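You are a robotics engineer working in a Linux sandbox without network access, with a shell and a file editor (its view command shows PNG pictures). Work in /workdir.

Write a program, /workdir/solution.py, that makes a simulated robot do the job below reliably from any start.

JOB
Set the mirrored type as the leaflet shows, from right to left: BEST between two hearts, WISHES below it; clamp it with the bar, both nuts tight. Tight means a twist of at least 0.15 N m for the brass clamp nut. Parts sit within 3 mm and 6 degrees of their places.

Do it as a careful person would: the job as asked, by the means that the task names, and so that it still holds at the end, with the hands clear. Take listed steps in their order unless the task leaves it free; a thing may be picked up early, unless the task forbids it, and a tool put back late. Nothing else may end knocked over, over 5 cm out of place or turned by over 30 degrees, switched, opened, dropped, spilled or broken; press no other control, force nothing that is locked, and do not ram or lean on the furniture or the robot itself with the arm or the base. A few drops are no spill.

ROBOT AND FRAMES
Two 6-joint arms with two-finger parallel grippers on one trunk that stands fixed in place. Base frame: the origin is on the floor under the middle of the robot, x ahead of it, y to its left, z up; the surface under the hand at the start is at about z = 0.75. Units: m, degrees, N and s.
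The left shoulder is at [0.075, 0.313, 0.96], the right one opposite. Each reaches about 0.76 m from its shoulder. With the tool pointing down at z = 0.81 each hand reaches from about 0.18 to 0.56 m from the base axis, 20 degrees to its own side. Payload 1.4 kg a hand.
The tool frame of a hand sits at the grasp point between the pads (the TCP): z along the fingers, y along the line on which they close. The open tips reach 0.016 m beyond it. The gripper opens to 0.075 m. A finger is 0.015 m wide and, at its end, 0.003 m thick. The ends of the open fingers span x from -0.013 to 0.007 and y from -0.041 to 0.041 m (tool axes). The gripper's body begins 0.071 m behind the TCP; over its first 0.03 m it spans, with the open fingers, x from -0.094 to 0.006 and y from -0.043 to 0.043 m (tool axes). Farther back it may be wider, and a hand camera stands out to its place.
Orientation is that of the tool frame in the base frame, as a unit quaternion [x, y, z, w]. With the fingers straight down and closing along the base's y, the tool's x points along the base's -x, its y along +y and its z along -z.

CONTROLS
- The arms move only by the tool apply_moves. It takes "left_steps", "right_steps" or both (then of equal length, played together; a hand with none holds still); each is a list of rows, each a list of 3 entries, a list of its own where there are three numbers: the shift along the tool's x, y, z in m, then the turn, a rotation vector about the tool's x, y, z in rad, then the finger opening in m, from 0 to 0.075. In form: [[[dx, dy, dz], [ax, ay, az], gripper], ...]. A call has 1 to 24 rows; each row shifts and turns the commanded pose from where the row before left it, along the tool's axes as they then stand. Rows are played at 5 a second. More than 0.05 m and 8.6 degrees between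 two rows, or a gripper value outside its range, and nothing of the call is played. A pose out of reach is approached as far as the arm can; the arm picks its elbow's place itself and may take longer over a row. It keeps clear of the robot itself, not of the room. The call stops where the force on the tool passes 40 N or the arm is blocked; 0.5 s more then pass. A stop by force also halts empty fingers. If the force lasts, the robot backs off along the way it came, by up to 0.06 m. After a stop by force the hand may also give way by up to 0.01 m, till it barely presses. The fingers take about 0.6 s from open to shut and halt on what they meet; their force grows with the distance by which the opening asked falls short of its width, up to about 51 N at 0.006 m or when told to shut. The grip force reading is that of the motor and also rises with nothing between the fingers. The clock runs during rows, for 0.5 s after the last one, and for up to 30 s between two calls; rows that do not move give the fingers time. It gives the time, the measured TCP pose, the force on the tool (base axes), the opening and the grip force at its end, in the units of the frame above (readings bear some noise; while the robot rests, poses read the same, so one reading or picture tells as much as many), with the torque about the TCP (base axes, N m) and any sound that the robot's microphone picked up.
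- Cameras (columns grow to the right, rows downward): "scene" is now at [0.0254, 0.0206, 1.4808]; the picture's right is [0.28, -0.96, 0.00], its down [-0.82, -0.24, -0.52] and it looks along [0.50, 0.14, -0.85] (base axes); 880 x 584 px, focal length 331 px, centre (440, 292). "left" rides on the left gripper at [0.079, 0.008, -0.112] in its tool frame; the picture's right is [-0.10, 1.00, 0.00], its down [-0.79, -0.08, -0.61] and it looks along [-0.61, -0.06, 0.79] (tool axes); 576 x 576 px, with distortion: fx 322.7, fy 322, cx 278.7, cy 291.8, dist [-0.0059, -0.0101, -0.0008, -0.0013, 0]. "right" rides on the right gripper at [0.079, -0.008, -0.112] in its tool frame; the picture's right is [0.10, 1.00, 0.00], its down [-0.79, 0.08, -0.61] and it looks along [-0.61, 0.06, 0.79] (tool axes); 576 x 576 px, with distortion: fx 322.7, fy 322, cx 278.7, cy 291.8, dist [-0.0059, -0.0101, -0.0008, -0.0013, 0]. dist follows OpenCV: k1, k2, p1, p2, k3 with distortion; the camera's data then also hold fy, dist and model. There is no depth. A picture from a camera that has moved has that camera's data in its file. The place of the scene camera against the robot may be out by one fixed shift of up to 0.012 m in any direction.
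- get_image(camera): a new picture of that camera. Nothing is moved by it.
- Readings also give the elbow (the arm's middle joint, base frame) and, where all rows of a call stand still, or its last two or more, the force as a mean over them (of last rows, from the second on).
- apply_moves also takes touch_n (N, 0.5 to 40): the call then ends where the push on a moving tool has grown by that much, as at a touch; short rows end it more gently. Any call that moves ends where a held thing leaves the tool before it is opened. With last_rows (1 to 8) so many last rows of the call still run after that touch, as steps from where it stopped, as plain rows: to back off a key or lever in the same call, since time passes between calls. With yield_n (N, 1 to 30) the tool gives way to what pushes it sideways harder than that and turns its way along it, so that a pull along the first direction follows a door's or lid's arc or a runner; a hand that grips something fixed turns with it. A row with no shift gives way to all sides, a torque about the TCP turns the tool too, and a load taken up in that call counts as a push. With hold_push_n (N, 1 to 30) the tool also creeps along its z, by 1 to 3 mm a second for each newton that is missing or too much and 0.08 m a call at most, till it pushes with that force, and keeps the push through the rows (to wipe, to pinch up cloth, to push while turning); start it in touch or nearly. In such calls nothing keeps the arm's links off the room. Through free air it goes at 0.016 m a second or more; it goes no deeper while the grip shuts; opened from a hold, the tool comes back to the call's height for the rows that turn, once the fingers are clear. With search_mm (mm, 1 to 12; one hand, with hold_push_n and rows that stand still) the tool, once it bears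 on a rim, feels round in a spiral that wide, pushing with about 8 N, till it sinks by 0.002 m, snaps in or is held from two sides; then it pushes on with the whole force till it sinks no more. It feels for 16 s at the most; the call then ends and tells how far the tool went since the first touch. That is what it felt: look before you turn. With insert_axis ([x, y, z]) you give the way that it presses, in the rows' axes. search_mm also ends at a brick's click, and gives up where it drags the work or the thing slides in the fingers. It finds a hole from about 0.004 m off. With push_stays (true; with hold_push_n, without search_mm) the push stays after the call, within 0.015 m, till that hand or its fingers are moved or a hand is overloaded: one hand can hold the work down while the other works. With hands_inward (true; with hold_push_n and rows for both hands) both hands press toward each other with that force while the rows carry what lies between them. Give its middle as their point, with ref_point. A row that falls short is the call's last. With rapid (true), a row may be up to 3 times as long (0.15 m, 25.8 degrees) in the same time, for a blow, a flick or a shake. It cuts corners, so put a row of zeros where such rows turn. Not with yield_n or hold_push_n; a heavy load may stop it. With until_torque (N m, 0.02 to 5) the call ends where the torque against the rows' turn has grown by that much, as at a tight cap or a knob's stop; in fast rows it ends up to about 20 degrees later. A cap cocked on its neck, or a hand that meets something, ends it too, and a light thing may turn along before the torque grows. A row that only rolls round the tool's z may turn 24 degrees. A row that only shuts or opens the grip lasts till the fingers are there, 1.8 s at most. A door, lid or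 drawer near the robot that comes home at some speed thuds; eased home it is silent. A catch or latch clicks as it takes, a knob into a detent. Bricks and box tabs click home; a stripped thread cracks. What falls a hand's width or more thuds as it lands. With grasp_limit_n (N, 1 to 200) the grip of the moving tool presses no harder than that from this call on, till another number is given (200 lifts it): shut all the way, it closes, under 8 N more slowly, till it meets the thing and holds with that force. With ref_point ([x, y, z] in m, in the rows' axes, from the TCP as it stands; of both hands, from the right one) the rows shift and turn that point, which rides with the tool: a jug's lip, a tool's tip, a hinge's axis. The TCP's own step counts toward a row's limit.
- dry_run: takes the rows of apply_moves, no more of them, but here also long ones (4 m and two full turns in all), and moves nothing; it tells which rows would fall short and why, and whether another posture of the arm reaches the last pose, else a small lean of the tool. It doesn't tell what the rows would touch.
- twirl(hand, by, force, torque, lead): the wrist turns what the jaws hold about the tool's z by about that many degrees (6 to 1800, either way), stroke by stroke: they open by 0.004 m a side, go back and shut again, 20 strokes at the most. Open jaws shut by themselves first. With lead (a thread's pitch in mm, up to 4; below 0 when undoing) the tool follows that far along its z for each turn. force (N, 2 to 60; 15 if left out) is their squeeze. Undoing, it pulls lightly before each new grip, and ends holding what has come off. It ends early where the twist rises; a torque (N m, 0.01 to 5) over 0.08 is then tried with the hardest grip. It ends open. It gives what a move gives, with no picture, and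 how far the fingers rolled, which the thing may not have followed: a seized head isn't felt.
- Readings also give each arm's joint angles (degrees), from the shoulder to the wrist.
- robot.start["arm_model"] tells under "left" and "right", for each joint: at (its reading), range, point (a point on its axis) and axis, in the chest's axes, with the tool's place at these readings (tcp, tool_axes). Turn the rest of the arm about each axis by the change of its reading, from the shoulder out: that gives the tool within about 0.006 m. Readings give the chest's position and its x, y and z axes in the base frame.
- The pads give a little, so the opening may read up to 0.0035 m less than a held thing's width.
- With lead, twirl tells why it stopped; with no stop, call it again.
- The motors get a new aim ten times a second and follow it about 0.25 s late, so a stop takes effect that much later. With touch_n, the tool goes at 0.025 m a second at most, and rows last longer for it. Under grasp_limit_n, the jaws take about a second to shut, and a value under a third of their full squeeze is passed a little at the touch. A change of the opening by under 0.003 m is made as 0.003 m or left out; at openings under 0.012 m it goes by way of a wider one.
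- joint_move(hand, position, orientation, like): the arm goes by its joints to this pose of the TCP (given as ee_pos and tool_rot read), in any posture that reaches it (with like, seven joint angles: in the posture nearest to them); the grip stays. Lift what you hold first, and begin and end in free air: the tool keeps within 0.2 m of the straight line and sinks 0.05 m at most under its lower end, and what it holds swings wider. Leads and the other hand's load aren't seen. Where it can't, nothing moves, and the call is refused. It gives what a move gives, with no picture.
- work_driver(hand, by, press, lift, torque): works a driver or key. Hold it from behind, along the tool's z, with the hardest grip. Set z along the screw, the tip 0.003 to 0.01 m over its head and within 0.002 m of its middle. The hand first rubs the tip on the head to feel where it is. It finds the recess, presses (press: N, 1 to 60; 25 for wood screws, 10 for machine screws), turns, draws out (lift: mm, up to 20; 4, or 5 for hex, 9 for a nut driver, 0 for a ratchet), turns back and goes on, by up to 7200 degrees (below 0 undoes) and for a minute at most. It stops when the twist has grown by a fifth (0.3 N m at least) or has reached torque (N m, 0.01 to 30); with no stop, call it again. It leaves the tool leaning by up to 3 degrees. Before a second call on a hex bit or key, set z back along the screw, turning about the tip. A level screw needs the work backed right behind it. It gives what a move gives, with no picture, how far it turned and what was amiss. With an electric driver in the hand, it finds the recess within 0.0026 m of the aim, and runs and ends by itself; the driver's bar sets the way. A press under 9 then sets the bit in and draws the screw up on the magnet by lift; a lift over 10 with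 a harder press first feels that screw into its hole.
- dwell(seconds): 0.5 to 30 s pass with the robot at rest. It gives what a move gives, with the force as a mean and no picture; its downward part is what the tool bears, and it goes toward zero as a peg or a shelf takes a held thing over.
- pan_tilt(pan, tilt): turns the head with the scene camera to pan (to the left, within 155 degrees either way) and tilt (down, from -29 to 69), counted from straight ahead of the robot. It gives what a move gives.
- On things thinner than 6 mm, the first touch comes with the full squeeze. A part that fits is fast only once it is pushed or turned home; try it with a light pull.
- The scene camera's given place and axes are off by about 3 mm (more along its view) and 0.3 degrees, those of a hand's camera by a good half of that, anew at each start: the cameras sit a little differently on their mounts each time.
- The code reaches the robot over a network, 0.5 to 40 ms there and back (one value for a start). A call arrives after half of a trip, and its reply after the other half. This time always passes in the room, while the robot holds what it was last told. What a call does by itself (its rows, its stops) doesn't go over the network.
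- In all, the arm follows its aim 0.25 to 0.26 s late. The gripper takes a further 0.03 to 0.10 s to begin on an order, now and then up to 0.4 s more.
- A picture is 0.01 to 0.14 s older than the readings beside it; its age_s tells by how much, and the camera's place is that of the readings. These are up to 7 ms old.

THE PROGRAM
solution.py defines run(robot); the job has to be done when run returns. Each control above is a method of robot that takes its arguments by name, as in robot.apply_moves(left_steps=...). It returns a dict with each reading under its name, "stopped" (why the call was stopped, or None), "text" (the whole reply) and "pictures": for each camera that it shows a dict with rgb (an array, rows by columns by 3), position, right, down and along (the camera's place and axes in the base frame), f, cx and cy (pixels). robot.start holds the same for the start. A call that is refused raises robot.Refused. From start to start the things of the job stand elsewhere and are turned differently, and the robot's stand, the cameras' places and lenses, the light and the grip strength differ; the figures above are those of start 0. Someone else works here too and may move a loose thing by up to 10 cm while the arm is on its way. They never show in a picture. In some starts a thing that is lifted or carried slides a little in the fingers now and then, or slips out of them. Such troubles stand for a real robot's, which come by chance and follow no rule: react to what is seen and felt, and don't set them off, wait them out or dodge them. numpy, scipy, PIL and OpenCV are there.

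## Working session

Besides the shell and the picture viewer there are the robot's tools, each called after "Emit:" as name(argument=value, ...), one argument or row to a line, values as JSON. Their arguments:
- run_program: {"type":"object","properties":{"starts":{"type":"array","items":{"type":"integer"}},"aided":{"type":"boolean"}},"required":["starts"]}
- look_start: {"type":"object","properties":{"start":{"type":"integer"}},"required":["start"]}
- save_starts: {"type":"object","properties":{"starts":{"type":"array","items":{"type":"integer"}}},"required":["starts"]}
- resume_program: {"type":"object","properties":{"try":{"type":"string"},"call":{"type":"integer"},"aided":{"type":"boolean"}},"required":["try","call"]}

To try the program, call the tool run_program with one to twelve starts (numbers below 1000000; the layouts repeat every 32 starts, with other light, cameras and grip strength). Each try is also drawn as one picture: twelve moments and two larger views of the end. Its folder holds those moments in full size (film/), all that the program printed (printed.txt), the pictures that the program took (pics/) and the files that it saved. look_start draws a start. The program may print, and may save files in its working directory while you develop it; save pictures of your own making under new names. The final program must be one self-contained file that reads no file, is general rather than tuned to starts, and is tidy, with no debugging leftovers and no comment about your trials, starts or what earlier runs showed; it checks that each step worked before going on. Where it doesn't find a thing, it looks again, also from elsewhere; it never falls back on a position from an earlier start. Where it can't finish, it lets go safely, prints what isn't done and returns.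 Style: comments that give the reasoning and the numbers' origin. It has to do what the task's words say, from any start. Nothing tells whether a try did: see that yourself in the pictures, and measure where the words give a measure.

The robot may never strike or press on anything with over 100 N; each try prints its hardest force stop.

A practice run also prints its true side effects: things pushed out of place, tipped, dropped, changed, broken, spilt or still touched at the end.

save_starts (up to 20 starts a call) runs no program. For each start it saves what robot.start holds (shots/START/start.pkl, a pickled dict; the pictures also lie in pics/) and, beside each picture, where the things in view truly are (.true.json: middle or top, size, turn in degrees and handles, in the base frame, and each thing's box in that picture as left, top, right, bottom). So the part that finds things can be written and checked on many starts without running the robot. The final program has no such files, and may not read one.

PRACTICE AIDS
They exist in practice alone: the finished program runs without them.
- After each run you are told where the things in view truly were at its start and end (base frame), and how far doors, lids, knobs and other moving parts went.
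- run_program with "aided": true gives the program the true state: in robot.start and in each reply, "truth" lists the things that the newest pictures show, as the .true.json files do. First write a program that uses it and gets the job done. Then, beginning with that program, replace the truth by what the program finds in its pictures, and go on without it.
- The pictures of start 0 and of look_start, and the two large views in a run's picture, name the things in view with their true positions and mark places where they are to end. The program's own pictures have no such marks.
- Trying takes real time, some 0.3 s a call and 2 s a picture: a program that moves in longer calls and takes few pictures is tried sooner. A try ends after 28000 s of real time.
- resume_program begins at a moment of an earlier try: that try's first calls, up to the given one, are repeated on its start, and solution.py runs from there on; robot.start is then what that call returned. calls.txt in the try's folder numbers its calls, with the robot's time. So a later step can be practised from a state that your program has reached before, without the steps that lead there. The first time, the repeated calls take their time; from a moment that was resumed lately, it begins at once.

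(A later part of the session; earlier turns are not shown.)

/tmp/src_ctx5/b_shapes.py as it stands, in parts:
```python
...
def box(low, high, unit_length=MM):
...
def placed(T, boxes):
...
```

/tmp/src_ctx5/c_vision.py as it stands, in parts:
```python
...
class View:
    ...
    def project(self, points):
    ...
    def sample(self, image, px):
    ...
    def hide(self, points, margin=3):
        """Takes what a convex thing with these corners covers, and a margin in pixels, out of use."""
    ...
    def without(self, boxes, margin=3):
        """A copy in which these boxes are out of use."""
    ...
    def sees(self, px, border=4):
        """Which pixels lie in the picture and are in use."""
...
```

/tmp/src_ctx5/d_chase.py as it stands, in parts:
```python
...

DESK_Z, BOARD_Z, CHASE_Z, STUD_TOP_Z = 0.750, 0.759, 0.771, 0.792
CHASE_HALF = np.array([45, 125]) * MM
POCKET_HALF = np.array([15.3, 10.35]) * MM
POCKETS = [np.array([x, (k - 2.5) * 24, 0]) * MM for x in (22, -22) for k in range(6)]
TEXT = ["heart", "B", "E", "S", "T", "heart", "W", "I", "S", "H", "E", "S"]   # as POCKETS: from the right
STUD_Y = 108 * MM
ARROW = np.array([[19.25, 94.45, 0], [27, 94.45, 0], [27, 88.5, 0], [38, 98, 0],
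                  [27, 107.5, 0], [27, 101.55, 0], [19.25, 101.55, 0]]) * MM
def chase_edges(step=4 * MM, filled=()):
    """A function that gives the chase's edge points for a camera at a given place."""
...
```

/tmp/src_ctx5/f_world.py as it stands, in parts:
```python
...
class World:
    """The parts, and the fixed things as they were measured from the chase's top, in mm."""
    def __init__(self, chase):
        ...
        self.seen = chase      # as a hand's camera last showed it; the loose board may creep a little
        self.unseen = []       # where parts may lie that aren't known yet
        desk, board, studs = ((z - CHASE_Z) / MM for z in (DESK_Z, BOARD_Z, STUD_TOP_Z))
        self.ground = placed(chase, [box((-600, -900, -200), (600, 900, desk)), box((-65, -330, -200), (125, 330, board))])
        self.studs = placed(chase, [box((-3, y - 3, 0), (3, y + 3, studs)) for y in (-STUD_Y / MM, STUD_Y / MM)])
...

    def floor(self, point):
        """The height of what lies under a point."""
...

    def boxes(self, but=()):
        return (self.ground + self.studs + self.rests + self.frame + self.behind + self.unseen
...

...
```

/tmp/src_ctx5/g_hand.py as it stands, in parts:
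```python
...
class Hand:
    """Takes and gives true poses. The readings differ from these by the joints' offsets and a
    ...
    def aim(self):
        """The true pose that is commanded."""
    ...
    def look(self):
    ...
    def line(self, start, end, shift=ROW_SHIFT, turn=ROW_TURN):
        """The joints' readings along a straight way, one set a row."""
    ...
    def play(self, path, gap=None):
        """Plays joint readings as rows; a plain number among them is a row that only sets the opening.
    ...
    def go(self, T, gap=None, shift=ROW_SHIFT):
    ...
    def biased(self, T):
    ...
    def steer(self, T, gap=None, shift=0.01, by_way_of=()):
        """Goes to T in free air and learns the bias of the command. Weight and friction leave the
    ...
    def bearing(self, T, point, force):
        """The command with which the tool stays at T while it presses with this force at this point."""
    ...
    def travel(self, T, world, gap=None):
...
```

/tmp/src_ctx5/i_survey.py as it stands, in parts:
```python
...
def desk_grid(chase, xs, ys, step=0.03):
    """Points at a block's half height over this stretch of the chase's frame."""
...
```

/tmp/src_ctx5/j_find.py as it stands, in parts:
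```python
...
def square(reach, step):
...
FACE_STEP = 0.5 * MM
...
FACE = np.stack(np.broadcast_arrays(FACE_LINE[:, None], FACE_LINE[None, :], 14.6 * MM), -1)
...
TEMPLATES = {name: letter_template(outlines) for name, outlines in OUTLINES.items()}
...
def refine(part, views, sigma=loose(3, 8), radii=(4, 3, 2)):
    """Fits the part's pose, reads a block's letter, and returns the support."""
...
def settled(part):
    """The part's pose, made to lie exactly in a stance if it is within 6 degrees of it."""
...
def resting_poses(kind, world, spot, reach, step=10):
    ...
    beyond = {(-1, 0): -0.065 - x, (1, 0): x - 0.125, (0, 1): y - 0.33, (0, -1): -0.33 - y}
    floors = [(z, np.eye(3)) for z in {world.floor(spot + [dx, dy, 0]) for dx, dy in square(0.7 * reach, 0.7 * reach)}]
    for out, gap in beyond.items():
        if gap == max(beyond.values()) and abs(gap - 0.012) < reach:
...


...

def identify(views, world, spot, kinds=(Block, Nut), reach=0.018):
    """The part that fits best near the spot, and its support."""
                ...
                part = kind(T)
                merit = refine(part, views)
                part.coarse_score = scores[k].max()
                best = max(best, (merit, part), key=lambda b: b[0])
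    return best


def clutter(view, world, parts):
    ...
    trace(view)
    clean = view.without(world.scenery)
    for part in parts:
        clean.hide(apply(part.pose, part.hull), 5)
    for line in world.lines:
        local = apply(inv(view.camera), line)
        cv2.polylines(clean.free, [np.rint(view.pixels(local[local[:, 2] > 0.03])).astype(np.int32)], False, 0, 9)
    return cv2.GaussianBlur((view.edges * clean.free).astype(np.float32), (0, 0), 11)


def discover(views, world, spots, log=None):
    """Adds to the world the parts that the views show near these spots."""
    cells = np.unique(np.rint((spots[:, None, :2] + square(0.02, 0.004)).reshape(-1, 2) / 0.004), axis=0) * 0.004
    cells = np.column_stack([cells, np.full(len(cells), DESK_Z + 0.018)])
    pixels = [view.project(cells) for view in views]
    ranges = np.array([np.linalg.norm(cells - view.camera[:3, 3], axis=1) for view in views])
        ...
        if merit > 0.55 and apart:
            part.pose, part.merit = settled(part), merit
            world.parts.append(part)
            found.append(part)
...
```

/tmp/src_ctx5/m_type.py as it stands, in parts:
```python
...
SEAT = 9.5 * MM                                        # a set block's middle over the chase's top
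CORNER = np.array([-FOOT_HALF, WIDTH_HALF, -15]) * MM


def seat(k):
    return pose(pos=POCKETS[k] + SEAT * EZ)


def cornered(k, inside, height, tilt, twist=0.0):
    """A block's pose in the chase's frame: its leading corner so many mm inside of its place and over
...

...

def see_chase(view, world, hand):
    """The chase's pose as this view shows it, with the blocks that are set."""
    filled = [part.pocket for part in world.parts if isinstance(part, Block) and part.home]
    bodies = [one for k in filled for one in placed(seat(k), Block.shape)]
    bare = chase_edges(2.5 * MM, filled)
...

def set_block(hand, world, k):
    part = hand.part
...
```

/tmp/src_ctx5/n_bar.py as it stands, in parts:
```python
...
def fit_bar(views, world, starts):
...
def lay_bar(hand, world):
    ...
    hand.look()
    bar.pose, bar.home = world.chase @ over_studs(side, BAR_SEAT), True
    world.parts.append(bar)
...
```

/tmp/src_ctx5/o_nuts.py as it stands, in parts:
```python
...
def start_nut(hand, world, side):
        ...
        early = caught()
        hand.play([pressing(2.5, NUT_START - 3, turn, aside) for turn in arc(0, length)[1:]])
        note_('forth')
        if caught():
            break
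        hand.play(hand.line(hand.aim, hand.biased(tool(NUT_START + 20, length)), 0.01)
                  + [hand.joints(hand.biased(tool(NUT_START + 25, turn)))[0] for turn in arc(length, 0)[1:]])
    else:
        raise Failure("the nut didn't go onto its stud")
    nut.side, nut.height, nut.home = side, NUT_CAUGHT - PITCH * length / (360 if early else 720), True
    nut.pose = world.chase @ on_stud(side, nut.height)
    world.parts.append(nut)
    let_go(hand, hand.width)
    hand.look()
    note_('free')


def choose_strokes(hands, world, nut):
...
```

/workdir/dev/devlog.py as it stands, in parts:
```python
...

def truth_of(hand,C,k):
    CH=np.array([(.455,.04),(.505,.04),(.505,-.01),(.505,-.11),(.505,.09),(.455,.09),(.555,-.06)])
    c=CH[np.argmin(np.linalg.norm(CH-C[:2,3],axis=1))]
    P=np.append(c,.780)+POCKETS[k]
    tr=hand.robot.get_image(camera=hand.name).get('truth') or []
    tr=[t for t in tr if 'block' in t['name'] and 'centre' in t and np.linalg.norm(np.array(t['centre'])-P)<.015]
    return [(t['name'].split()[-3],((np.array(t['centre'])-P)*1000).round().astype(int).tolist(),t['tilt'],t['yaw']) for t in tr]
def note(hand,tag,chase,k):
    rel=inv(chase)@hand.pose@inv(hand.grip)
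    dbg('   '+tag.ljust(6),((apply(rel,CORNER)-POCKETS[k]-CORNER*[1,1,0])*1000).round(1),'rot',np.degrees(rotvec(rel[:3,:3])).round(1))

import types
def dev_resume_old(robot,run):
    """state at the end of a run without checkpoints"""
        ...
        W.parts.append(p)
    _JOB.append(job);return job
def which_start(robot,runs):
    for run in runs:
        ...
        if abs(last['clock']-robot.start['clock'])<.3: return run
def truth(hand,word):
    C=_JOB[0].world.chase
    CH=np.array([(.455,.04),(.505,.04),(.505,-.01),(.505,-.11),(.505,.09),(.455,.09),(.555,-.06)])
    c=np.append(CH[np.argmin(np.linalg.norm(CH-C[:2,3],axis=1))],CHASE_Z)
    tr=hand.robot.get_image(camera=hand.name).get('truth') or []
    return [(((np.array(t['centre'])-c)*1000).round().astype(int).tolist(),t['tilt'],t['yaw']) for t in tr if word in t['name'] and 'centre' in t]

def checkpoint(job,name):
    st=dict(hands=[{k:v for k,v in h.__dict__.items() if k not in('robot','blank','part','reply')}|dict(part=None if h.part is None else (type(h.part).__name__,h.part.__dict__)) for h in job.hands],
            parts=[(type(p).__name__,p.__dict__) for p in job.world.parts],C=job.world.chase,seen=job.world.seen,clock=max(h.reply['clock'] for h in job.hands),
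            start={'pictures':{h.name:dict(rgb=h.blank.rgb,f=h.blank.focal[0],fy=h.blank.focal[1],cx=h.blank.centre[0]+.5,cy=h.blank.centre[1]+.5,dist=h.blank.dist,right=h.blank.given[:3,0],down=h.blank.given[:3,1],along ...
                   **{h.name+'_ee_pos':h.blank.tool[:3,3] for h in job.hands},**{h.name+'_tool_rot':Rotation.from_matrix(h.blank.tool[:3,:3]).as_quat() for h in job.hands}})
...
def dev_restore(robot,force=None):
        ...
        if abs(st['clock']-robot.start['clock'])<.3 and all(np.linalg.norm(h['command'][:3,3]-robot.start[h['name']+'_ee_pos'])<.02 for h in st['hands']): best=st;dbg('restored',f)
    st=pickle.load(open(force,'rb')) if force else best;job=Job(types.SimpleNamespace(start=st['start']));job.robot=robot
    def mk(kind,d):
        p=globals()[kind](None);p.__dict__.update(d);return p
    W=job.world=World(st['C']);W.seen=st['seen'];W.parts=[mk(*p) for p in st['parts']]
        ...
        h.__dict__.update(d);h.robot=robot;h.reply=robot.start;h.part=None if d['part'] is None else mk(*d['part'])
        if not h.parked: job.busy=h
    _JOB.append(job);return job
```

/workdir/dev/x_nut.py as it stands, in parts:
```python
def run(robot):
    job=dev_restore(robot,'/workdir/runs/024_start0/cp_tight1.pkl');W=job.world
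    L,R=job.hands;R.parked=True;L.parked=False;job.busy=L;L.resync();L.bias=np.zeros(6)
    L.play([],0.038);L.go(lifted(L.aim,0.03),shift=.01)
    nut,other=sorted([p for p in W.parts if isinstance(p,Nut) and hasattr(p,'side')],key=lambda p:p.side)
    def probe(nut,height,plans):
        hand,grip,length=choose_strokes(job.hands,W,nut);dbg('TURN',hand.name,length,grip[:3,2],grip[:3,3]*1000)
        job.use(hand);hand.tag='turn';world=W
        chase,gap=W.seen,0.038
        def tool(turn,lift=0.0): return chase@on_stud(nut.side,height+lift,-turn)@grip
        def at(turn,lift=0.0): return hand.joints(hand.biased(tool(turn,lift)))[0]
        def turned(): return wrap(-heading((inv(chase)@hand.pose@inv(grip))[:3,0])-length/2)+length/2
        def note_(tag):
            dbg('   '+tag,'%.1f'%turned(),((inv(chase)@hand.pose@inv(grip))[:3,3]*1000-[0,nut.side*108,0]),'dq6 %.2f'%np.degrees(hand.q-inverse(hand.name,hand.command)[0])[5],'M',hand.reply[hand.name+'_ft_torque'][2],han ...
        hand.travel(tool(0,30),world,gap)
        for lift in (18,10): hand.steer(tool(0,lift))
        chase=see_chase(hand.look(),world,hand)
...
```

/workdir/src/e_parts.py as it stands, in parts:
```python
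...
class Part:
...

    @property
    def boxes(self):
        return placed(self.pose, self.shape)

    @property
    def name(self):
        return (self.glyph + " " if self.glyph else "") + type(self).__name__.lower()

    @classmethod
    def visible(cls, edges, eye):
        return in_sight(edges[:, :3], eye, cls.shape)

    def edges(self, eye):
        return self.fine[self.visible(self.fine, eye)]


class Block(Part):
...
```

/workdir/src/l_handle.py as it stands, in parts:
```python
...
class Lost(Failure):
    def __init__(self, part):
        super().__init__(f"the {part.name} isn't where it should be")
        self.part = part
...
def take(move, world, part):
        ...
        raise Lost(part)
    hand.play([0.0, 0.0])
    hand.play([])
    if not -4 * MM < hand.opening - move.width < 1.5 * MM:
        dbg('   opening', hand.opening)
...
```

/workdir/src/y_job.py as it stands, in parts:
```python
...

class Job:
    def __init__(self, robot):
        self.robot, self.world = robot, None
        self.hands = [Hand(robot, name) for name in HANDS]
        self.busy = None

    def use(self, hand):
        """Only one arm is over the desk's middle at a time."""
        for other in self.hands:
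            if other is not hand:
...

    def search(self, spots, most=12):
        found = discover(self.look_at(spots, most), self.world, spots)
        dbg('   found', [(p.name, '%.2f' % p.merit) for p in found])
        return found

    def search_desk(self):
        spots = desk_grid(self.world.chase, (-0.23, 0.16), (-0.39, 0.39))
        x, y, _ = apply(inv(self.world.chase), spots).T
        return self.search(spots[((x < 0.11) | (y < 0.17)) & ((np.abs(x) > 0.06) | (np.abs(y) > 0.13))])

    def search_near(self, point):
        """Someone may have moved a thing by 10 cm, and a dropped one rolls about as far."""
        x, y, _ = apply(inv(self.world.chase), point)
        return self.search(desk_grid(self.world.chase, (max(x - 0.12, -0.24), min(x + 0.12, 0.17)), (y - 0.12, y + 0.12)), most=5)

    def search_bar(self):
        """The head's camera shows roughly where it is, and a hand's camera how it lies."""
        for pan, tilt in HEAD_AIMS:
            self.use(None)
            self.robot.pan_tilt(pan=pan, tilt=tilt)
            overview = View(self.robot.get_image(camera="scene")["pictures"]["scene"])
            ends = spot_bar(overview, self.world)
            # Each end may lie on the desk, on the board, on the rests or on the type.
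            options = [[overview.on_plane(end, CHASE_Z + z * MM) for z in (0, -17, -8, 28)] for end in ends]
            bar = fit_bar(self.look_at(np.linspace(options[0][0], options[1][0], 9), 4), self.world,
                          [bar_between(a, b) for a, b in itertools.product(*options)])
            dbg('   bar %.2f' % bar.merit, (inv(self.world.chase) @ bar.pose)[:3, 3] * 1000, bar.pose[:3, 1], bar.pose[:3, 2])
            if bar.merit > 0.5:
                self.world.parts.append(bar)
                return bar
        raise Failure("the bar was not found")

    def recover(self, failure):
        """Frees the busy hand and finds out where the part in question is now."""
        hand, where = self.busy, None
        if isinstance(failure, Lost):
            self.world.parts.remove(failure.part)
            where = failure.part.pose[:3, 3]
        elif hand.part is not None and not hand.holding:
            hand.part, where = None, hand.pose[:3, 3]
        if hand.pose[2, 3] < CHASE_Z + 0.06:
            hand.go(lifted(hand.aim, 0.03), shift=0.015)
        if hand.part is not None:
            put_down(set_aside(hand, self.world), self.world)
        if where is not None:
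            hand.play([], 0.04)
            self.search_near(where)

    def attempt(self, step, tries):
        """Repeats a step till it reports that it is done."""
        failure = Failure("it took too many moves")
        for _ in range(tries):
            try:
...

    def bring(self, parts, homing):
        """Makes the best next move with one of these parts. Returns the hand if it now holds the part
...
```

```bash
cd /workdir && cat > dev/ed.py <<'EOF'
def sub(path, old, new):
    path='/workdir/src/'+path
    s=open(path).read()
    assert s.count(old)==1, (path, s.count(old), old)
    open(path,'w').write(s.replace(old,new))
def between(path, start, end, new):
    path='/workdir/src/'+path
    s=open(path).read();a=s.index(start);b=len(s) if end is None else s.index(end,a)
    open(path,'w').write(s[:a]+new+s[b:])
EOF
cd dev && python3 - <<'EOF'
from ed import *
sub('l_handle.py','''    hand.play([0.0, 0.0])
    hand.play([])
''','''    hand.play([0.0] * 3)
''')
# ---- world
sub('f_world.py','''        self.unseen = []       # where parts may lie that aren't known yet
''','''        self.unseen = []       # where parts may lie that aren't known yet
        self.doubts = []       # where a part was thought to be that a close look didn't bear out
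''')
between('f_world.py','    def floor(self, point):','    def boxes(self','''    @property
    def type(self):
        """The blocks that are set, by pocket."""
        return {part.pocket: part for part in self.parts if isinstance(part, Block) and part.home}

    def floor(self, points):
        """The height of what lies under each point."""
        local = apply(inv(self.chase), points)[..., :2]

        def within(middle, half):
            return (np.abs(local - middle[:2]) < half).all(-1)

        on_type = np.any([within(POCKETS[k], 0.012) for k in self.type] + [within(EZ, 0)], 0)
        return np.select([on_type, within(EZ, CHASE_HALF), within(0.03 * EX, (0.095, 0.33))], [TYPE_TOP_Z, CHASE_Z, BOARD_Z], DESK_Z)

''')
sub('d_chase.py','DESK_Z, BOARD_Z, CHASE_Z, STUD_TOP_Z = 0.750, 0.759, 0.771, 0.792','DESK_Z, BOARD_Z, CHASE_Z, STUD_TOP_Z, TYPE_TOP_Z = 0.750, 0.759, 0.771, 0.792, 0.795')

# ---- finding
sub('j_find.py','''    floors = [(z, np.eye(3)) for z in {world.floor(spot + [dx, dy, 0]) for dx, dy in square(0.7 * reach, 0.7 * reach)}]
''','''    floors = [(z, np.eye(3)) for z in np.unique(world.floor(spot + square(0.7 * reach, 0.7 * reach) @ [EX, EY]))]
''')
sub('j_find.py','''def identify(views''','''def warmth(part, views):
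    """The colour that the part shows. Wood and brass are warm; patterns in the carpet or the paper aren't."""
    inner = apply(part.pose, 0.7 * part.hull)
    return np.median([np.percentile(view.sample(view.channels, view.project(inner))[:, 1], 60) for view in views])


def identify(views''')
sub('j_find.py','''                merit = refine(part, views)
                part.coarse_score = scores[k].max()
''','''                merit = refine(part, views) * (warmth(part, views) > kind.warmth)
''')
sub('j_find.py','''    clean = view.without(world.scenery)
''','''    clean = view.without(world.scenery)
    # The chase is grey but for its arrow, so what is warmer in colour there lies on it.
    top = view.without(placed(world.chase, [box((-44, -124, -1), (44, 124, 0))]), 0).free < view.free
    if top.any():
        warm = top & (view.channels[..., 1] > np.percentile(view.channels[..., 1][top], 10) + 0.4)
        clean.free |= cv2.dilate(warm.astype(np.uint8), np.ones((7, 7), np.uint8)) & view.free
        clean.hide(apply(world.chase, ARROW), 6)
''')
sub('j_find.py','''    cells = np.column_stack([cells, np.full(len(cells), DESK_Z + 0.018)])
''','''    cells = cells @ [EX, EY]
    cells = cells[apply(inv(world.chase), cells)[:, 0] > DESK_FRONT + 0.008]
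    cells[:, 2] = np.maximum(world.floor(cells) + 0.009, DESK_Z + 0.018)
''')
sub('j_find.py','''            part.pose, part.merit = settled(part), merit
''','''            part.pose = settled(part)
            part.merit = merit - 0.1 * sum(distance(part.pose, doubt) < 0.012 for doubt in world.doubts)
''')
sub('d_chase.py','''CHASE_HALF = np''','''DESK_FRONT = -255 * MM
CHASE_HALF = np''')

# ---- type
between('m_type.py','def cornered(','def see_chase','''def full_tilt(world, k):
    """Degrees about x and y. With these the corner sinks 3.5 mm before the foot meets the far rims.
    The 4 mm to a block on the left leave room for less."""
    return np.array([7 if k % 6 < 5 and k + 1 in world.type else 12, 9])


def cornered(k, inside, height, tilt, twist=0.0):
    """A block's pose in the chase's frame: its leading corner so many mm inside of its place and over
    the chase's top."""
    R = about(EZ, twist) @ about(EX, -tilt[0]) @ about(EY, -tilt[1])
    corner = POCKETS[k] + CORNER * [1, 1, 0] + np.array([inside[0], -inside[1], height]) * MM
    return pose(R, corner - R @ CORNER)


def setting_costs(hands, world, part, k):
    """Of each grip for setting the block in pocket k; an I may go in either way round."""
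    grips, options = GRIPS[Block], []
    neighbours = [one for block in world.type.values() for one in block.boxes]
    across = grips.widths == Block.jaws[0].width * MM      # only across the body is there room for the fingers
    for turn in (np.eye(4), HALF_TURN)[:1 + (part.glyph in ("I", None))]:
        T, besides = world.chase @ seat(k) @ turn, np.full(grips.costs.shape, np.inf)
        # The fingers widen toward the hand, and 3 mm off they would come down on the next block.
        spare = finger_room(T @ grips.tools[across], (2 * BODY_HALF - 6) * MM, neighbours) / MM
        besides[across] = np.where(spare > 1.5, np.clip((4 - spare) / 3, 0, 1), np.inf)
        tilted = world.chase @ cornered(k, INSIDE, 0, full_tilt(world, k)) @ turn @ grips.tools
        options.append(grip_costs(hands, world, part, T, 6 * MM, besides)
                       + 0.5 * np.array([strain(hand, tilted) for hand in hands]) + 0.6 * obliqueness(hands[0], tilted) ** 4)
    return np.min(options, 0)


''')
sub('m_type.py','''CORNER = np.array([-FOOT_HALF, WIDTH_HALF, -15]) * MM
''','''CORNER = np.array([-FOOT_HALF, WIDTH_HALF, -15]) * MM
INSIDE = np.array([4.5, 3.0])                          # mm; the next block leaves no more room along y
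''')
sub('m_type.py','''    filled = [part.pocket for part in world.parts if isinstance(part, Block) and part.home]
''','''    filled = list(world.type)
''')
between('m_type.py','def set_block(',None,'''def letter_miss(view, T, glyph):
    """How far, in mm, the letter shows from where the pose T puts it; nan where it is hidden."""
    px = view.project(apply(T, FACE))
    if not view.sees(px[8:-8, 8:-8], 1).all():
        return np.nan
    match = cv2.matchTemplate(view.sample(view.smooth[..., 1], px), TEMPLATES[glyph], cv2.TM_CCOEFF_NORMED)
    peak = np.unravel_index(match.argmax(), match.shape) - (np.array(match.shape) - 1) / 2
    return np.hypot(*peak) * FACE_STEP / MM if match.max() > 0.65 else 9.0


def type_misses(view, world, hand):
    """By pocket. Seen from 30 degrees aside, a block that stands on the rim shows 3.5 mm off."""
    chase = see_chase(view, world, hand)
    misses = {k: letter_miss(view, chase @ seat(k), TEXT[k]) for k in world.type}
    dbg('   misses', ' '.join('%d:%.1f' % m for m in misses.items()))
    return {k: miss for k, miss in misses.items() if np.isfinite(miss)}


# Rows of the push into the corner: force in N, and the corner's aim. Wood on steel has a friction of
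# about 1, so a slanting push would stick at the first wall: it goes left first, then toward the robot.
CORNER_PUSH = [((0, 1.5, -3), (4.5, 2.5)), ((0, 3, -3), (4.5, 0)), ((0, 4.5, -3), (4.5, -2)), ((-1, 6, -3), (3.5, -3)),
               ((-2.5, 4.5, -3), (2, -2)), ((-4, 3, -3), (0, -1)), ((-5.5, 2, -3), (-2, 0)), ((-6, 2, -3), (-3, 0)),
               ((-4.5, 4.5, -3), (-1, -1)), ((-4, 4, -3), (0, 0))]
# Rows that set it upright and press it home: force, the corner's height, share of the tilt, twist.
RIGHTING = [((-3, 3, -3), -4, 0.8, 0), ((-3, 3, -3), -4, 0.6, 0), ((-3, 3, -3), -4, 0.4, 0), ((-3, 3, -3), -5, 0.25, 0),
            ((-2, 2, -4), -5, 0.1, 0), ((-1, 1, -6), -6, 0, 0), ((0, 0, -8), -6, 0, 2), ((0, 0, -8), -6, 0, -2),
            ((0, 0, -10), -6, 0, 0), ((0, 0, -10), -6, 0, 0)] + [((0, 0, -3), -6, 0, 0)] * 3


def set_block(hand, world, k):
    part, tilt = hand.part, full_tilt(world, k)
    if part.glyph == "I":
        tools = np.array([world.chase @ cornered(k, INSIDE, 0, tilt) @ turn @ hand.grip for turn in (np.eye(4), HALF_TURN)])
        costs = strain(hand, tools) + crowding(world, lifted(tools, 4 * MM), hand.width, part)
        hand.grip = HALF_TURN @ hand.grip if costs[1] < costs[0] else hand.grip
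    chase = world.seen

    def tool(inside, height):
        return chase @ cornered(k, inside, height, tilt) @ hand.grip

    def pressing(force, inside, height, share=1.0, twist=0.0):
        block = chase @ cornered(k, inside, height, share * tilt, twist)
        return hand.bearing(block @ hand.grip, apply(block, CORNER * ([1, 1, 1] if share else [0, 0, 1])), chase[:3, :3] @ force)

    def corner_height():
        return apply(inv(chase) @ hand.pose @ inv(hand.grip), CORNER)[2] / MM

    hand.travel(tool((2, 0), 32), world)
    for aside in ((0, 0), (0, 0), (2, 1), (0, -1.5), (-1.5, 0)):
        view = hand.look()
        merit = check_held(hand, view)
        chase = see_chase(view, world, hand)
        inside = INSIDE + aside
        # It passes the top of its neighbour, 24 mm high, without coming closer to it.
        for where, height in ((inside * [1, 0], 24), (inside * [1, 0.4], 13), (inside, 4)):
            hand.steer(tool(where, height))
        dbg('   hover', '%.2f' % merit, (inv(tool(inside, 4)) @ hand.pose)[:3, 3] * 1000)
        note(hand, 'above', chase, k)
        hand.play([pressing((0, 0, 0), inside, height) for height in (1, -2, -4, -6, -6.5)])
        note(hand, 'land', chase, k)
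        if corner_height() < 0.5:
            hand.play([pressing(force, where, -3.5) for force, where in CORNER_PUSH])
            note(hand, 'corner', chase, k)
            hand.play([pressing(force, (0, 0), *rest) for force, *rest in RIGHTING])
            note(hand, 'press', chase, k)
            view = hand.look()
            miss = letter_miss(view, see_chase(view, world, hand) @ seat(k), part.glyph)
            dbg('   verdict', '%.1f %.1f' % (corner_height(), miss))
            # The rim is at 0 and the pocket's floor at -6; the height is known to about 2 mm.
            if corner_height() < (-2 if miss < 1.0 else -4) and not miss > 2.5:
                break
        here = hand.pose
        hand.play(hand.line(hand.aim, hand.biased(here)) + hand.line(hand.biased(here), hand.biased(shifted(here, 0.034 * EZ)), 0.008))
        hand.go(hand.biased(tool((2, 0), 32)))
    else:
        raise Failure(f"the {part.name} didn't go into its pocket")
    part.pose, part.pocket, part.home = world.chase @ seat(k), k, True
    world.parts.append(part)
    let_go(hand, hand.width, 6 * MM)
''')

# ---- job
between('y_job.py','class Job:','    def use(','''class Job:
    def __init__(self, robot):
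        self.robot, self.world = robot, None
        self.hands = [Hand(robot, name) for name in HANDS]
        self.busy = None
        self.searches = 0                     # of the whole desk
        self.tried = collections.Counter()    # how often a hand has taken a block to a pocket

''')
between('y_job.py','    def search(self','    def search_bar','''    def search(self, spots, most=12):
        found = discover(self.look_at(spots, most), self.world, spots)
        dbg('   found', [(p.name, '%.2f' % p.merit, ((inv(self.world.chase) @ p.pose)[:2, 3] * 1000).round().astype(int).tolist()) for p in found])
        return found

    def search_desk(self):
        """The first search leaves out the chase, and each one the leaflet."""
        spots = desk_grid(self.world.chase, (-0.23, 0.16), (-0.39, 0.39))
        x, y, _ = apply(inv(self.world.chase), spots).T
        self.searches += 1
        self.search(spots[((x < 0.11) | (y < 0.17)) & ((np.abs(x) > 0.06) | (np.abs(y) > 0.13) | (self.searches > 1))])

    def search_near(self, point):
        """Someone may have moved a thing by 10 cm, and a dropped one rolls about as far."""
        x, y, _ = apply(inv(self.world.chase), point)
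        self.search(desk_grid(self.world.chase, (max(x - 0.12, -0.24), min(x + 0.12, 0.17)), (y - 0.12, y + 0.12)), most=5)

    def loose(self, kind, glyph=None):
        """The parts that may be the wanted one: unread blocks are stood up till the letter shows.
        Where there is none, or only a doubtful one, the desk is searched again."""
        while True:
            parts = [part for part in self.world.parts if isinstance(part, kind) and not part.home]
            sure = [part for part in parts if part.merit > 0.45]
            for some in (sure, parts)[:1 + (self.searches > 3)]:
                wanted = [part for part in some if part.glyph == glyph] or [part for part in some if part.glyph is None]
                if wanted:
                    return wanted
            if self.searches > 5:
                raise Failure(f"no {glyph or kind.__name__.lower()} was found")
            self.search_desk()

''')
between('y_job.py','    def recover(','    def attempt(','''    def recover(self, failure):
        """Frees the busy hand and finds out where the part in question is now."""
        hand, lost, where = self.busy, None, None
        if isinstance(failure, Lost):
            lost, where = failure.part, failure.part.pose[:3, 3]
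            self.world.parts.remove(lost)
            self.world.doubts.append(lost.pose)
        if hand is not None:
            if hand.part is not None and not hand.holding:
                lost, where, hand.part = hand.part, hand.pose[:3, 3], None
            if hand.part is None and hand.gap == 0:
                hand.play([max(hand.opening, 0.02) + SLACK])
            if hand.pose[2, 3] < CHASE_Z + 0.06:
                hand.go(lifted(hand.aim, HOVER), shift=0.015)
            if hand.part is not None:
                put_down(set_aside(hand, self.world), self.world)
        if lost is not None and not isinstance(lost, Bar):
            self.search_near(where)

''')
between('y_job.py','    def bring(',None,'''    def bring(self, parts, homing, direct=True):
        """Makes the best next move with one of these parts. Returns the hand if it now holds the part
        ready to go home, or None after a stopover."""
        moves = [(plan(self.hands, self.world, part, homing(part), direct), part) for part in parts]
        move, part = min(moves, key=lambda m: m[0].cost + 10 * max(0.0, 0.65 - m[1].merit))
        if not np.isfinite(move.cost):
            raise Lost(part, "is out of reach")
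        C = self.world.chase
        dbg('##', part.name, move.hand.name, 'cost %.2f' % move.cost, 'at', ((inv(C) @ part.pose)[:3, 3] * 1000).round(), 'up', part.pose[2, :3], 'z', (part.pose @ move.approach)[2, :3], 'w %.1f' % (move.width * 1000), 'home' if move.stopover is None else ('stop', ((inv(C) @ move.stopover)[:2, 3] * 1000).round(), move.release[2, :3]), 't=%d' % max(h.reply['clock'] for h in self.hands))
        self.use(move.hand)
        move.hand.tag = 'take'
        take(move, self.world, part)
        dbg('   took %.2f' % part.merit, (inv(move.hand.grip) @ move.grip)[:3, 3] * 1000, '%.1f' % angle(move.hand.grip, move.grip), move.hand.opening)
        if move.stopover is None:
            return move.hand
        move.hand.tag = 'put'
        put_down(move, self.world)
        dbg('   put', part.name, '%.2f' % part.merit, (part.pose - move.stopover)[:3, 3] * 1000, '%.1f' % angle(part.pose, move.stopover))
        return None

    # ---- the steps; each call makes one move and tells whether the step is done

    def fetch(self):
        """Parts behind the board can't be reached past the set type, so they come to the front first."""
        later = copy.copy(self.world)
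        later.behind = later.behind + [one for k in range(12) for one in placed(later.chase @ seat(k), Block.shape)]
        for part in self.world.parts:
            wanted = not isinstance(part, Bar) and part.glyph in TEXT + [None] and part.merit > 0.6
            if wanted and apply(inv(later.chase), part.pose[:3, 3])[0] > CHASE_HALF[0]:
                now, then = (grip_costs(self.hands, world, part, part.pose).min() for world in (self.world, later))
                if np.isfinite(now) and then > now + 0.3:
                    self.bring([part], lambda part: np.zeros((2,) + GRIPS[type(part)].costs.shape), direct=False)
                    return False
        return True

    def fill(self, k):
        if k in self.world.type:
            return True
        tried = np.array([1.5 * self.tried[hand, k] for hand in self.hands]).reshape(-1, 1, 1, 1)
        hand = self.bring(self.loose(Block, TEXT[k]), lambda part: setting_costs(self.hands, self.world, part, k) + tried)
        if hand is None:
            return False
        hand.tag = 'set%d' % k
        self.tried[hand, k] += 1
        set_block(hand, self.world, k)
        hand.tag = 'proof'
        hand.travel(shifted(hand.aim, 0.015 * EZ - 0.11 * EX), self.world)
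        misses = type_misses(hand.look(), self.world, hand)
        dbg('   SET', k, truth_of(hand, self.world.chase, k))
        if k not in misses or max(misses.values()) > LETTER_PLAY:
            self.proofread()
        return True

    def proofread(self):
        """Looks at the type from several sides; a block that doesn't sit in its pocket counts as lost."""
        misses = collections.defaultdict(list)
        for view in self.look_at(apply(self.world.chase, POCKETS)[list(self.world.type)], 4):
            for k, miss in type_misses(view, self.world, self.busy).items():
                misses[k].append(miss)
        for k, seen in misses.items():
            if np.median(seen) > LETTER_PLAY:
                raise Lost(self.world.type[k])
        return True

    def clamp(self):
        bar = next((part for part in self.world.parts if isinstance(part, Bar)), None) or self.search_bar()
        if bar.home:
            return self.check_bar(bar)
        costs = []
        for _ in range(2):
            bar.pose = bar.pose @ OTHER_END
            costs.append((grip_costs(self.hands, self.world, bar, bar.pose) + laying_costs(self.hands, self.world, bar)).min())
        bar.pose = bar.pose @ OTHER_END if costs[0] < costs[1] else bar.pose
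        hand = self.bring([bar], lambda part: laying_costs(self.hands, self.world, part))
        if hand is not None:
            hand.tag = 'bar'
            lay_bar(hand, self.world)
        return False

    def check_bar(self, bar):
        """An end that has stayed on its stud's tip lies 19 mm too high."""
        self.world.parts.remove(bar)
        views = self.look_at(apply(self.world.chase, [[0, y * STUD_Y, 0] for y in (-1, -0.8, 0.8, 1)]), 2)
        starts = [self.world.chase @ over_studs(side, BAR_SEAT, tilt) for side, tilt in ((1, 0), (1, 5), (-1, 5))]
        seen = fit_bar(views, self.world, starts)
        ends = apply(inv(self.world.chase) @ seen.pose, [NEAR_HOLE, apply(OTHER_END, NEAR_HOLE)]) / MM
        dbg('   bar check %.2f' % seen.merit, ends.ravel(), truth(self.busy, 'bar'))
        if seen.merit > 0.4 and ends[:, 2].max() < BAR_SEAT + 8 and np.abs(np.abs(ends[:, :2]) - [0, STUD_Y / MM]).max() < 5:
            self.world.parts.append(bar)
            return True
        if seen.merit > 0.5:
            self.world.parts.append(seen)
        return False

    def screw(self, side, tight):
        """One nut alone would lever the bar up on the other side, so the first is only run down at first."""
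        nut = next((part for part in self.world.parts if isinstance(part, Nut) and part.home and part.side == side), None)
        if nut is None:
            hand = self.bring(self.loose(Nut), lambda part: starting_costs(self.hands, self.world, part, side))
            if hand is not None:
                hand.tag = 'nut'
                start_nut(hand, self.world, side)
            return False
        hand, grip, length = choose_strokes(self.hands, self.world, nut)
        dbg('## turn', side, hand.name, length, grip[:3, 2], grip[:3, 3] * 1000, 't=%d' % max(h.reply['clock'] for h in self.hands))
        self.use(hand)
        hand.tag = 'turn'
        nut.height = max(nut.height, NUT_SEAT - 1)
        twist = turn_nut(hand, self.world, nut, grip, length, NUT_SEAT + (-3 if tight else 0.4))
        return twist > 0.8 * TIGHT or (not tight and nut.height < NUT_SEAT + 0.5)

    # ---- the job's parts

    def survey(self):
        self.search_bar()
        self.search_desk()
        self.attempt(self.fetch, 10)

    def set_type(self):
        """A block that turns out not to sit is set anew, so there may be more than twelve rounds."""
        for _ in range(18):
            empty = [k for k in range(12) if k not in self.world.type]
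            if empty:
                self.attempt(lambda: self.fill(empty[0]), 14)
            else:
                self.attempt(lambda: len(self.world.type) < 12 or self.proofread(), 3)
                if len(self.world.type) == 12:
                    return
        raise Failure("blocks keep leaving their pockets")

    def lay_bar(self):
        self.attempt(self.clamp, 14)

    def tighten(self):
        for side, tight in ((-1, False), (1, True), (-1, True)):
            self.attempt(lambda: self.screw(side, tight), 12)

    def finish(self):
        """Puts down what is still held and takes both hands out of the way."""
        if self.world is not None:
            if self.busy is not None and (self.busy.part is not None or self.busy.gap == 0):
                self.recover(None)
            self.use(None)
''')
sub('l_handle.py','''    def __init__(self, part):
        super().__init__(f"the {part.name} isn't where it should be")''','''    """A part has to be looked for anew."""

    def __init__(self, part, why="isn't where it should be"):
        super().__init__(f"the {part.name} {why}")''')
sub('m_type.py','''def seat(k):''','''def seat(k):''')
sub('m_type.py','''INSIDE = np''','''LETTER_PLAY = 1.6                                      # mm; a set letter shows no farther from its place
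INSIDE = np''')
open('/workdir/src/z_run.py','w').write('''def run(robot):
    job = Job(robot)
    steps = [("finding the chase", job.prepare), ("finding the parts", job.survey), ("setting the type", job.set_type),
             ("laying the bar", job.lay_bar), ("tightening the nuts", job.tighten)]
    try:
        while steps:
            steps[0][1]()
            steps.pop(0)
        print("The type is set and clamped, and both nuts are tight.")
    except (Failure, robot.Refused) as failure:
        print(f"Not done: {', '.join(name for name, _ in steps)} ({failure}).")
    try:
        job.finish()
    except (Failure, robot.Refused) as failure:
        print(f"Not done: clearing the hands ({failure}).")
''')
EOF
grep -n "def note\b" -A4 devlog.py; python3 -c "
import json;print(json.load(open('/workdir/shots/0/pics/000_scene.true.json'))['things'][:16])" | cut -c1-2500
```

```text
52:def note(hand,tag,chase,k):
53-    rel=inv(chase)@hand.pose@inv(hand.grip)
54-    dbg('   '+tag.ljust(6),((apply(rel,CORNER)-POCKETS[k]-CORNER*[1,1,0])*1000).round(1),'rot',np.degrees(rotvec(rel[:3,:3])).round(1))
55-
56-import types
[{'name': 'heart type block', 'centre': [0.367, 0.367, 0.76], 'size': [0.02, 0.03, 0.03], 'yaw': 137.0, 'tilt': 90, 'foot_top_z': [0.75, 0.77], 'box': [335, 291, 351, 307]}, {'name': 'letter b type block', 'centre': [0.557, -0.202, 0.774], 'size': [0.02, 0.03, 0.03], 'yaw': 0.0, 'tilt': 0, 'foot_top_z': [0.759, 0.789], 'box': [574, 282, 589, 296]}, {'name': 'letter e type block', 'centre': [0.519, 0.284, 0.774], 'size': [0.02, 0.03, 0.03], 'yaw': 43.0, 'tilt': 0, 'foot_top_z': [0.759, 0.789], 'box': [389, 250, 402, 265]}, {'name': 'letter s type block', 'centre': [0.357, -0.13, 0.765], 'size': [0.02, 0.03, 0.03], 'yaw': -133.0, 'tilt': 0, 'foot_top_z': [0.75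, 0.78], 'box': [533, 347, 550, 364]}, {'name': 'letter t type block', 'centre': [0.448, 0.399, 0.76], 'size': [0.02, 0.03, 0.03], 'yaw': -176.0, 'tilt': 90, 'foot_top_z': [0.75, 0.77], 'box': [338, 263, 352, 277]}, {'name': 'heart type block', 'centre': [0.254, -0.139, 0.765], 'size': [0.02, 0.03, 0.03], 'yaw': -60.0, 'tilt': 0, 'foot_top_z': [0.75, 0.78], 'box': [532, 393, 548, 411]}, {'name': 'letter w type block', 'centre': [0.567, 0.391, 0.76], 'size': [0.02, 0.03, 0.03], 'yaw': 109.0, 'tilt': 90, 'foot_top_z': [0.75, 0.77], 'box': [359, 232, 373, 246]}, {'name': 'letter i type block', 'centre': [0.439, -0.214, 0.774], 'size': [0.02, 0.03, 0.03], 'yaw': -100.0, 'tilt': 0, 'foot_top_z': [0.759, 0.789], 'box': [576, 323, 591, 341]}, {'name': 'letter s type block', 'centre': [0.394, -0.264, 0.774], 'size': [0.02, 0.03, 0.03], 'yaw': 16.0, 'tilt': 0, 'foot_top_z': [0.759, 0.789], 'box': [595, 348, 614, 361]}, {'name': 'letter h type block', 'centre': [0.451, -0.287, 0.774], 'size': [0.02, 0.03, 0.03], 'yaw': 69.0, 'tilt': 0, 'foot_top_z': [0.759, 0.789], 'box': [607, 327, 625, 344]}, {'name': 'letter e type block', 'centre': [0.549, 0.22, 0.774], 'size': [0.02, 0.03, 0.03], 'yaw': -90.0, 'tilt': 0, 'foot_top_z': [0.759, 0.789], 'box': [416, 247, 426, 262]}, {'name': 'letter s type block', 'centre': [0.364, 0.301, 0.76], 'size': [0.02, 0.03, 0.03], 'yaw': -14.0, 'tilt': 90, 'foot_top_z': [0.75, 0.77], 'box': [359, 298, 376, 315]}, {'name': 'clamp bar', 'centre': [0.551, 0.04, 0.771], 'size': [0.24, 0.02, 0.008], 'yaw': -90.0, 'tilt': 0, 'foot_top_z': [0.767, 0.775], 'box': [442, 256, 533, 284]}, {'name': 'brass clamp nut', 'centre': [0.499, -0.152, 0.764], 'size': [0.024, 0.024, 0.01], 'yaw': 17.0, 'tilt': 0, 'foot_top_z': [0.759, 0.769], 'box': [553, 300, 564, 310]}, {'name':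 'brass clamp nut', 'centre
```

```bash
cd /workdir/dev && python3 - <<'EOF'
from ed import *
sub('o_nuts.py','''        hand.play([pressing(2.5, NUT_START - 3, turn, aside) for turn in arc(0, length)[1:]])
        note_('forth')
        if caught():
            break
        hand.play(hand.line(hand.aim, hand.biased(tool(NUT_START + 20, length)), 0.01)
''','''        try:
            hand.play([pressing(2.5, NUT_START - 3, turn, aside) for turn in arc(0, length)[1:]])
        except Failure:
            if not (hand.holding and caught()):
                raise
        note_('forth')
        if caught():
            break
        # A nut that has taken the thread after all doesn't follow a light pull.
        before = hand.pose
        hand.go(hand.biased(shifted(before, 8 * MM * EZ)), shift=0.004)
        note_('pull')
        if hand.pose[2, 3] < before[2, 3] + 1.5 * MM:
            break
        hand.play(hand.line(hand.aim, hand.biased(tool(NUT_START + 20, length)), 0.01)
''')
sub('o_nuts.py','''    let_go(hand, hand.width)
    hand.look()
    note_('free')
''','''    let_go(hand, hand.width)
''')
sub('n_bar.py','''    hand.look()
    bar.pose, bar.home''','''    bar.pose, bar.home''')
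sub('n_bar.py','''    let_go(hand, hand.width, 6 * MM)
    hand.look()
    dbg('   end', truth(hand, 'bar'))
''','''    let_go(hand, hand.width, 6 * MM)
''')
s=open('devlog.py').read()
a=s.index('def truth_of');b=s.index('import types')
s=s[:a]+'''CH=np.array([(.455,.04),(.505,.04),(.505,-.01),(.505,-.11),(.505,.09),(.455,.09),(.555,-.06)])
def true_chase(C): return np.append(CH[np.argmin(np.linalg.norm(CH-C[:2,3],axis=1))],CHASE_Z)
def truth_of(hand,C,k,reach=.015):
    P=true_chase(C)+POCKETS[k]+[0,0,.009]
    tr=[t for t in hand.reply.get('truth') or [] if 'block' in t['name'] and 'centre' in t and np.linalg.norm(np.array(t['centre'])-P)<reach]
    return [(t['name'].split()[-3],((np.array(t['centre'])-P)*1000).round().astype(int).tolist(),t['tilt'],t['yaw']) for t in tr]
def note(hand,tag,chase,k):
    rel=inv(chase)@hand.pose@inv(hand.grip)
    tr=[t for t in truth_of(hand,chase,k,.04) if np.linalg.norm(np.array(t[1])-(rel[:3,3]-seat(k)[:3,3])*1000)<9]
    dbg('   '+tag.ljust(6),((apply(rel,CORNER)-POCKETS[k]-CORNER*[1,1,0])*1000).round(1),'rot',np.degrees(rotvec(rel[:3,:3])).round(1),*[('err',(np.array(t[1])-(rel[:3,3]-seat(k)[:3,3])*1000).round(1).tolist(),t[1:]) for t in tr])

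'''+s[b:]
a=s.index('def dev_resume_old');b=s.index('def checkpoint')
s=s[:a]+'''def truth(hand,word):
    c=true_chase(_JOB[0].world.chase)
    return [(((np.array(t['centre'])-c)*1000).round().astype(int).tolist(),t['tilt'],t['yaw']) for t in hand.reply.get('truth') or [] if word in t['name'] and 'centre' in t]

'''+s[b:]
s=s.replace("rgb=h.blank.rgb,","rgb=h.blank.rgb[:,:,:1]*np.zeros(3,np.uint8) if 0 else None,").replace("rgb=h.blank.rgb[:,:,:1]*np.zeros(3,np.uint8) if 0 else None,","")
s=s.replace("st=pickle.load(open(force,'rb')) if force else best;job","st=pickle.load(open(force,'rb')) if force else best\n    for p in st['start']['pictures'].values(): p.setdefault('rgb',np.zeros((576,576,3),np.uint8))\n    job")
s=s.replace("parts=[(type(p).__name__,p.__dict__) for p in job.world.parts],","parts=[(type(p).__name__,p.__dict__) for p in job.world.parts],searches=job.searches,name=name,")
s=s.replace("    _JOB.append(job);return job\n","    _JOB.append(job);return job\n")
s=s.replace("        if not h.parked: job.busy=h\n","        if not h.parked: job.busy=h\n    job.searches=st.get('searches',1);job.stage=st.get('name')\n")
open('devlog.py','w').write(s)
open('x_main.py','w').write('''import traceback
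def _prepare(self):
    H,C=dev_setup(self.robot,{h.name:h for h in self.hands});self.world=World(C);_JOB.append(self)
Job.prepare=_prepare
def _with_cp(name,label):
    f=getattr(Job,name)
    def g(self,*a):
        r=f(self,*a)
        if r is not False: checkpoint(self,label+''.join(str(x) for x in a))
        return r
    setattr(Job,name,g)
for _n,_l in (('survey','survey'),('fill','fill'),('set_type','type'),('lay_bar','bar'),('screw','screw')): _with_cp(_n,_l)
_run=run
_print=print
def run(robot):
    global print
    print=lambda *a,**k: _print(*a,**k) if k else (_print(*a),_print('>>',*a,file=_TXT))
    try:
        if robot.start['clock']>1:
            job=dev_restore(robot);st=job.stage
            try:
                if st.startswith(('survey','fill')): job.set_type()
                if st.startswith(('survey','fill','type')): job.lay_bar()
                job.tighten();print('DONE')
            except Failure as e: print('GAVE UP',e)
            job.finish()
        else: _run(robot)
    except Exception: dbg(traceback.format_exc());raise
''')
EOF
cat > t54.py <<'EOF'
from lib import *
from t35 import offline_hands
def dbg(*a): pass
import lib; lib.dbg=dbg
# offline: letter misses on run 017 views, detector with warmth, planner with the new costs
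R=load_views('017_start2');C=pickle.load(open('/workdir/runs/017_start2/C.pkl','rb'))['C']
import types
n=0
for i,r in enumerate(R):
    if not r['tag'].startswith('set'): continue
    k=int(r['tag'][3:]);W=World(C);W.seen=r['seen']
    for kk in range(k):
        p=Block(C@seat(kk));p.glyph=TEXT[kk];p.home=True;p.pocket=kk;W.parts.append(p)
    v=mkview(r);h=types.SimpleNamespace(part=Block(None),grip=r['grip'])
    m=type_misses(v,W,h)
    print(i,k,' '.join('%d:%.1f'%x for x in m.items()),'| held %.1f'%letter_miss(v,W.seen@seat(k),TEXT[k]))
EOF
python3 t54.py | tail -45
```

```text
26 0  | held nan
27 0  | held nan
28 0  | held nan
29 0  | held nan
30 0  | held nan
31 0  | held nan
32 0  | held nan
35 1 0:3.6 | held 9.0
36 1  | held nan
37 1  | held nan
38 1  | held nan
39 1  | held nan
40 1  | held nan
41 1  | held nan
42 1  | held nan
45 2  | held nan
46 2  | held nan
47 2  | held nan
48 2  | held nan
55 3 1:0.5 2:0.5 | held 9.0
56 3 0:1.6 1:0.5 | held nan
57 3 0:4.3 1:4.0 2:3.6 | held nan
58 3 0:0.7 1:0.0 2:0.7 | held nan
59 3 0:4.0 1:9.0 2:3.4 | held nan
60 3 0:0.5 | held nan
67 4 0:0.5 1:0.5 | held nan
68 4  | held nan
75 5 1:0.0 2:0.7 3:0.7 4:0.5 | held nan
76 5 2:0.5 3:0.5 4:0.5 | held nan
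98 6 0:0.5 1:0.0 | held nan
99 6 0:0.7 | held nan
102 7 0:1.1 1:0.5 2:0.0 3:0.0 4:0.7 | held 9.0
103 7 1:0.5 2:0.7 3:0.5 4:0.7 | held nan
104 7 0:1.4 1:0.5 2:0.7 3:0.5 4:0.7 | held nan
105 7 1:0.5 2:0.7 3:0.5 4:0.5 | held nan
108 8 0:0.5 1:0.5 2:0.7 3:0.7 6:0.0 7:0.0 | held nan
109 8 0:0.5 1:0.5 2:0.5 6:0.0 | held nan
116 9 1:0.5 2:0.7 3:0.5 4:0.5 5:0.7 7:0.0 8:0.5 | held 9.0
117 9 0:0.5 1:0.5 2:0.7 3:0.5 6:0.0 7:0.5 | held nan
125 10 3:0.5 4:0.7 5:0.0 6:0.0 7:0.0 | held nan
126 10 4:0.5 5:0.0 | held nan
133 11 4:0.5 5:0.5 | held nan
134 11 5:0.0 | held nan
135 11 5:0.5 | held nan
136 11 5:0.5 | held nan
```

```bash
cd /workdir/dev && cat > t55.py <<'EOF'
from lib import *
import lib,types
lib.dbg=print
run=sys.argv[1];R=load_views(run);C=pickle.load(open(f'/workdir/runs/{run}/C.pkl','rb'))['C']
ims=[]
for i in map(int,sys.argv[2].split(',')):
    r=R[i];k=int(r['tag'][3:]);W=World(C);W.seen=r['seen']
    for kk in range(k):
        p=Block(C@seat(kk));p.glyph=TEXT[kk];p.home=True;p.pocket=kk;W.parts.append(p)
    v=mkview(r);h=types.SimpleNamespace(part=Block(None),grip=r['grip'])
    print(i,'before',(W.seen-C)[:3,3]*1000);T0=W.seen
    T=see_chase(v,W,h)
    im=canvas(v,2)
    for TT,col in ((T0,(0,0,255)),(T,(0,255,0))):
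        E=chase_edges(1.5*MM)(apply(inv(TT),v.camera[:3,3]));dots(im,v,apply(TT,E[:,:3]),col,2,0)
    ims.append(cv2.resize(im[:780],None,fx=.75,fy=.75,interpolation=cv2.INTER_AREA))
cv2.imwrite('/tmp/a.png',np.vstack([np.hstack(ims[k:k+2]) for k in range(0,len(ims),2)]))
EOF
python3 t55.py 017_start2 26,35,57,59; grep -n "chase" ../runs/017_start2/dev.txt | head -40
```

```text
26 before [-0.85 -0.24  0.44]
   chase [-0.55 -2.01 -0.89] 0.87 403
35 before [-1.32 -1.61 -0.32]
   chase [-0.08  0.01 -0.07] 0.88 461
57 before [ 2.19 -0.91 -1.52]
   chase [ 0.78  0.   -0.95] 0.28 464
59 before [ 2.79 -2.24 -1.49]
   chase [ 1.08 -0.8  -1.14] 0.35 471
4:   chase [-0.85 -0.24  0.44] 0.72 386
9:   chase [-0.55 -2.01 -0.89] 0.87 403
11:   chase [ 0.26 -0.99  0.72] 0.86 399
16:   chase [-1.02 -2.41 -0.46] 0.87 391
18:   chase [-0.11 -1.63  1.02] 0.87 402
23:   chase [-1.42 -3.22 -0.97] 0.85 397
25:   chase [-0.33 -2.04  0.78] 0.89 398
30:   chase [-1.32 -1.61 -0.32] 0.83 365
35:   chase [-0.09 -0.   -0.08] 0.88 461
40:   chase [-1.83 -1.77 -1.41] 0.86 447
42:   chase [-1.02  0.65  0.57] 0.75 480
47:   chase [-1.49 -1.67 -1.42] 0.85 456
49:   chase [-0.23 -0.85  0.34] 0.84 473
54:   chase [-1.45 -1.2  -1.3 ] 0.83 454
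56:   chase [-0.2  -0.25  0.04] 0.84 478
61:   chase [-1.06 -0.25 -0.91] 0.80 425
66:   chase [-0.69  0.4   1.26] 0.82 486
71:   chase [-1.83 -2.45 -1.11] 0.88 474
73:   chase [-0.58 -0.79  0.56] 0.89 483
78:   chase [-1.23 -0.27 -1.33] 0.86 471
86:   chase [ 1.19  0.5  -0.52] 0.82 498
91:   chase [ 2.19 -0.91 -1.52] 0.63 464
93:   chase [ 0.77  0.03 -0.98] 0.27 464
98:   chase [ 2.79 -2.24 -1.49] 0.71 472
100:   chase [ 1.08 -0.8  -1.14] 0.35 471
105:   chase [ 1.17 -1.23 -1.08] 0.78 406
113:   chase [-0.09  0.1  -1.63] 0.89 471
118:   chase [-1.05 -0.54 -0.85] 0.83 418
126:   chase [-0.35  1.38 -0.82] 0.85 695
131:   chase [-0.14  1.79 -1.38] 0.73 501
150:   chase [-0.45  1.06 -1.1 ] 0.88 352
155:   chase [ 0.55 -0.63 -0.46] 0.81 251
160:   chase [-0.56  0.22 -0.13] 0.82 559
165:   chase [-1.29 -1.05 -1.78] 0.81 538
167:   chase [ 0.04 -0.17  0.14] 0.83 503
172:   chase [-0.47 -0.04 -0.78] 0.80 539
177:   chase [1.48 0.71 0.26] 0.86 587
182:   chase [ 1.26  0.16 -1.17] 0.71 481
190:   chase [ 1.81  0.37 -0.66] 0.83 666
195:   chase [ 1.4  -0.32 -1.48] 0.72 476
```

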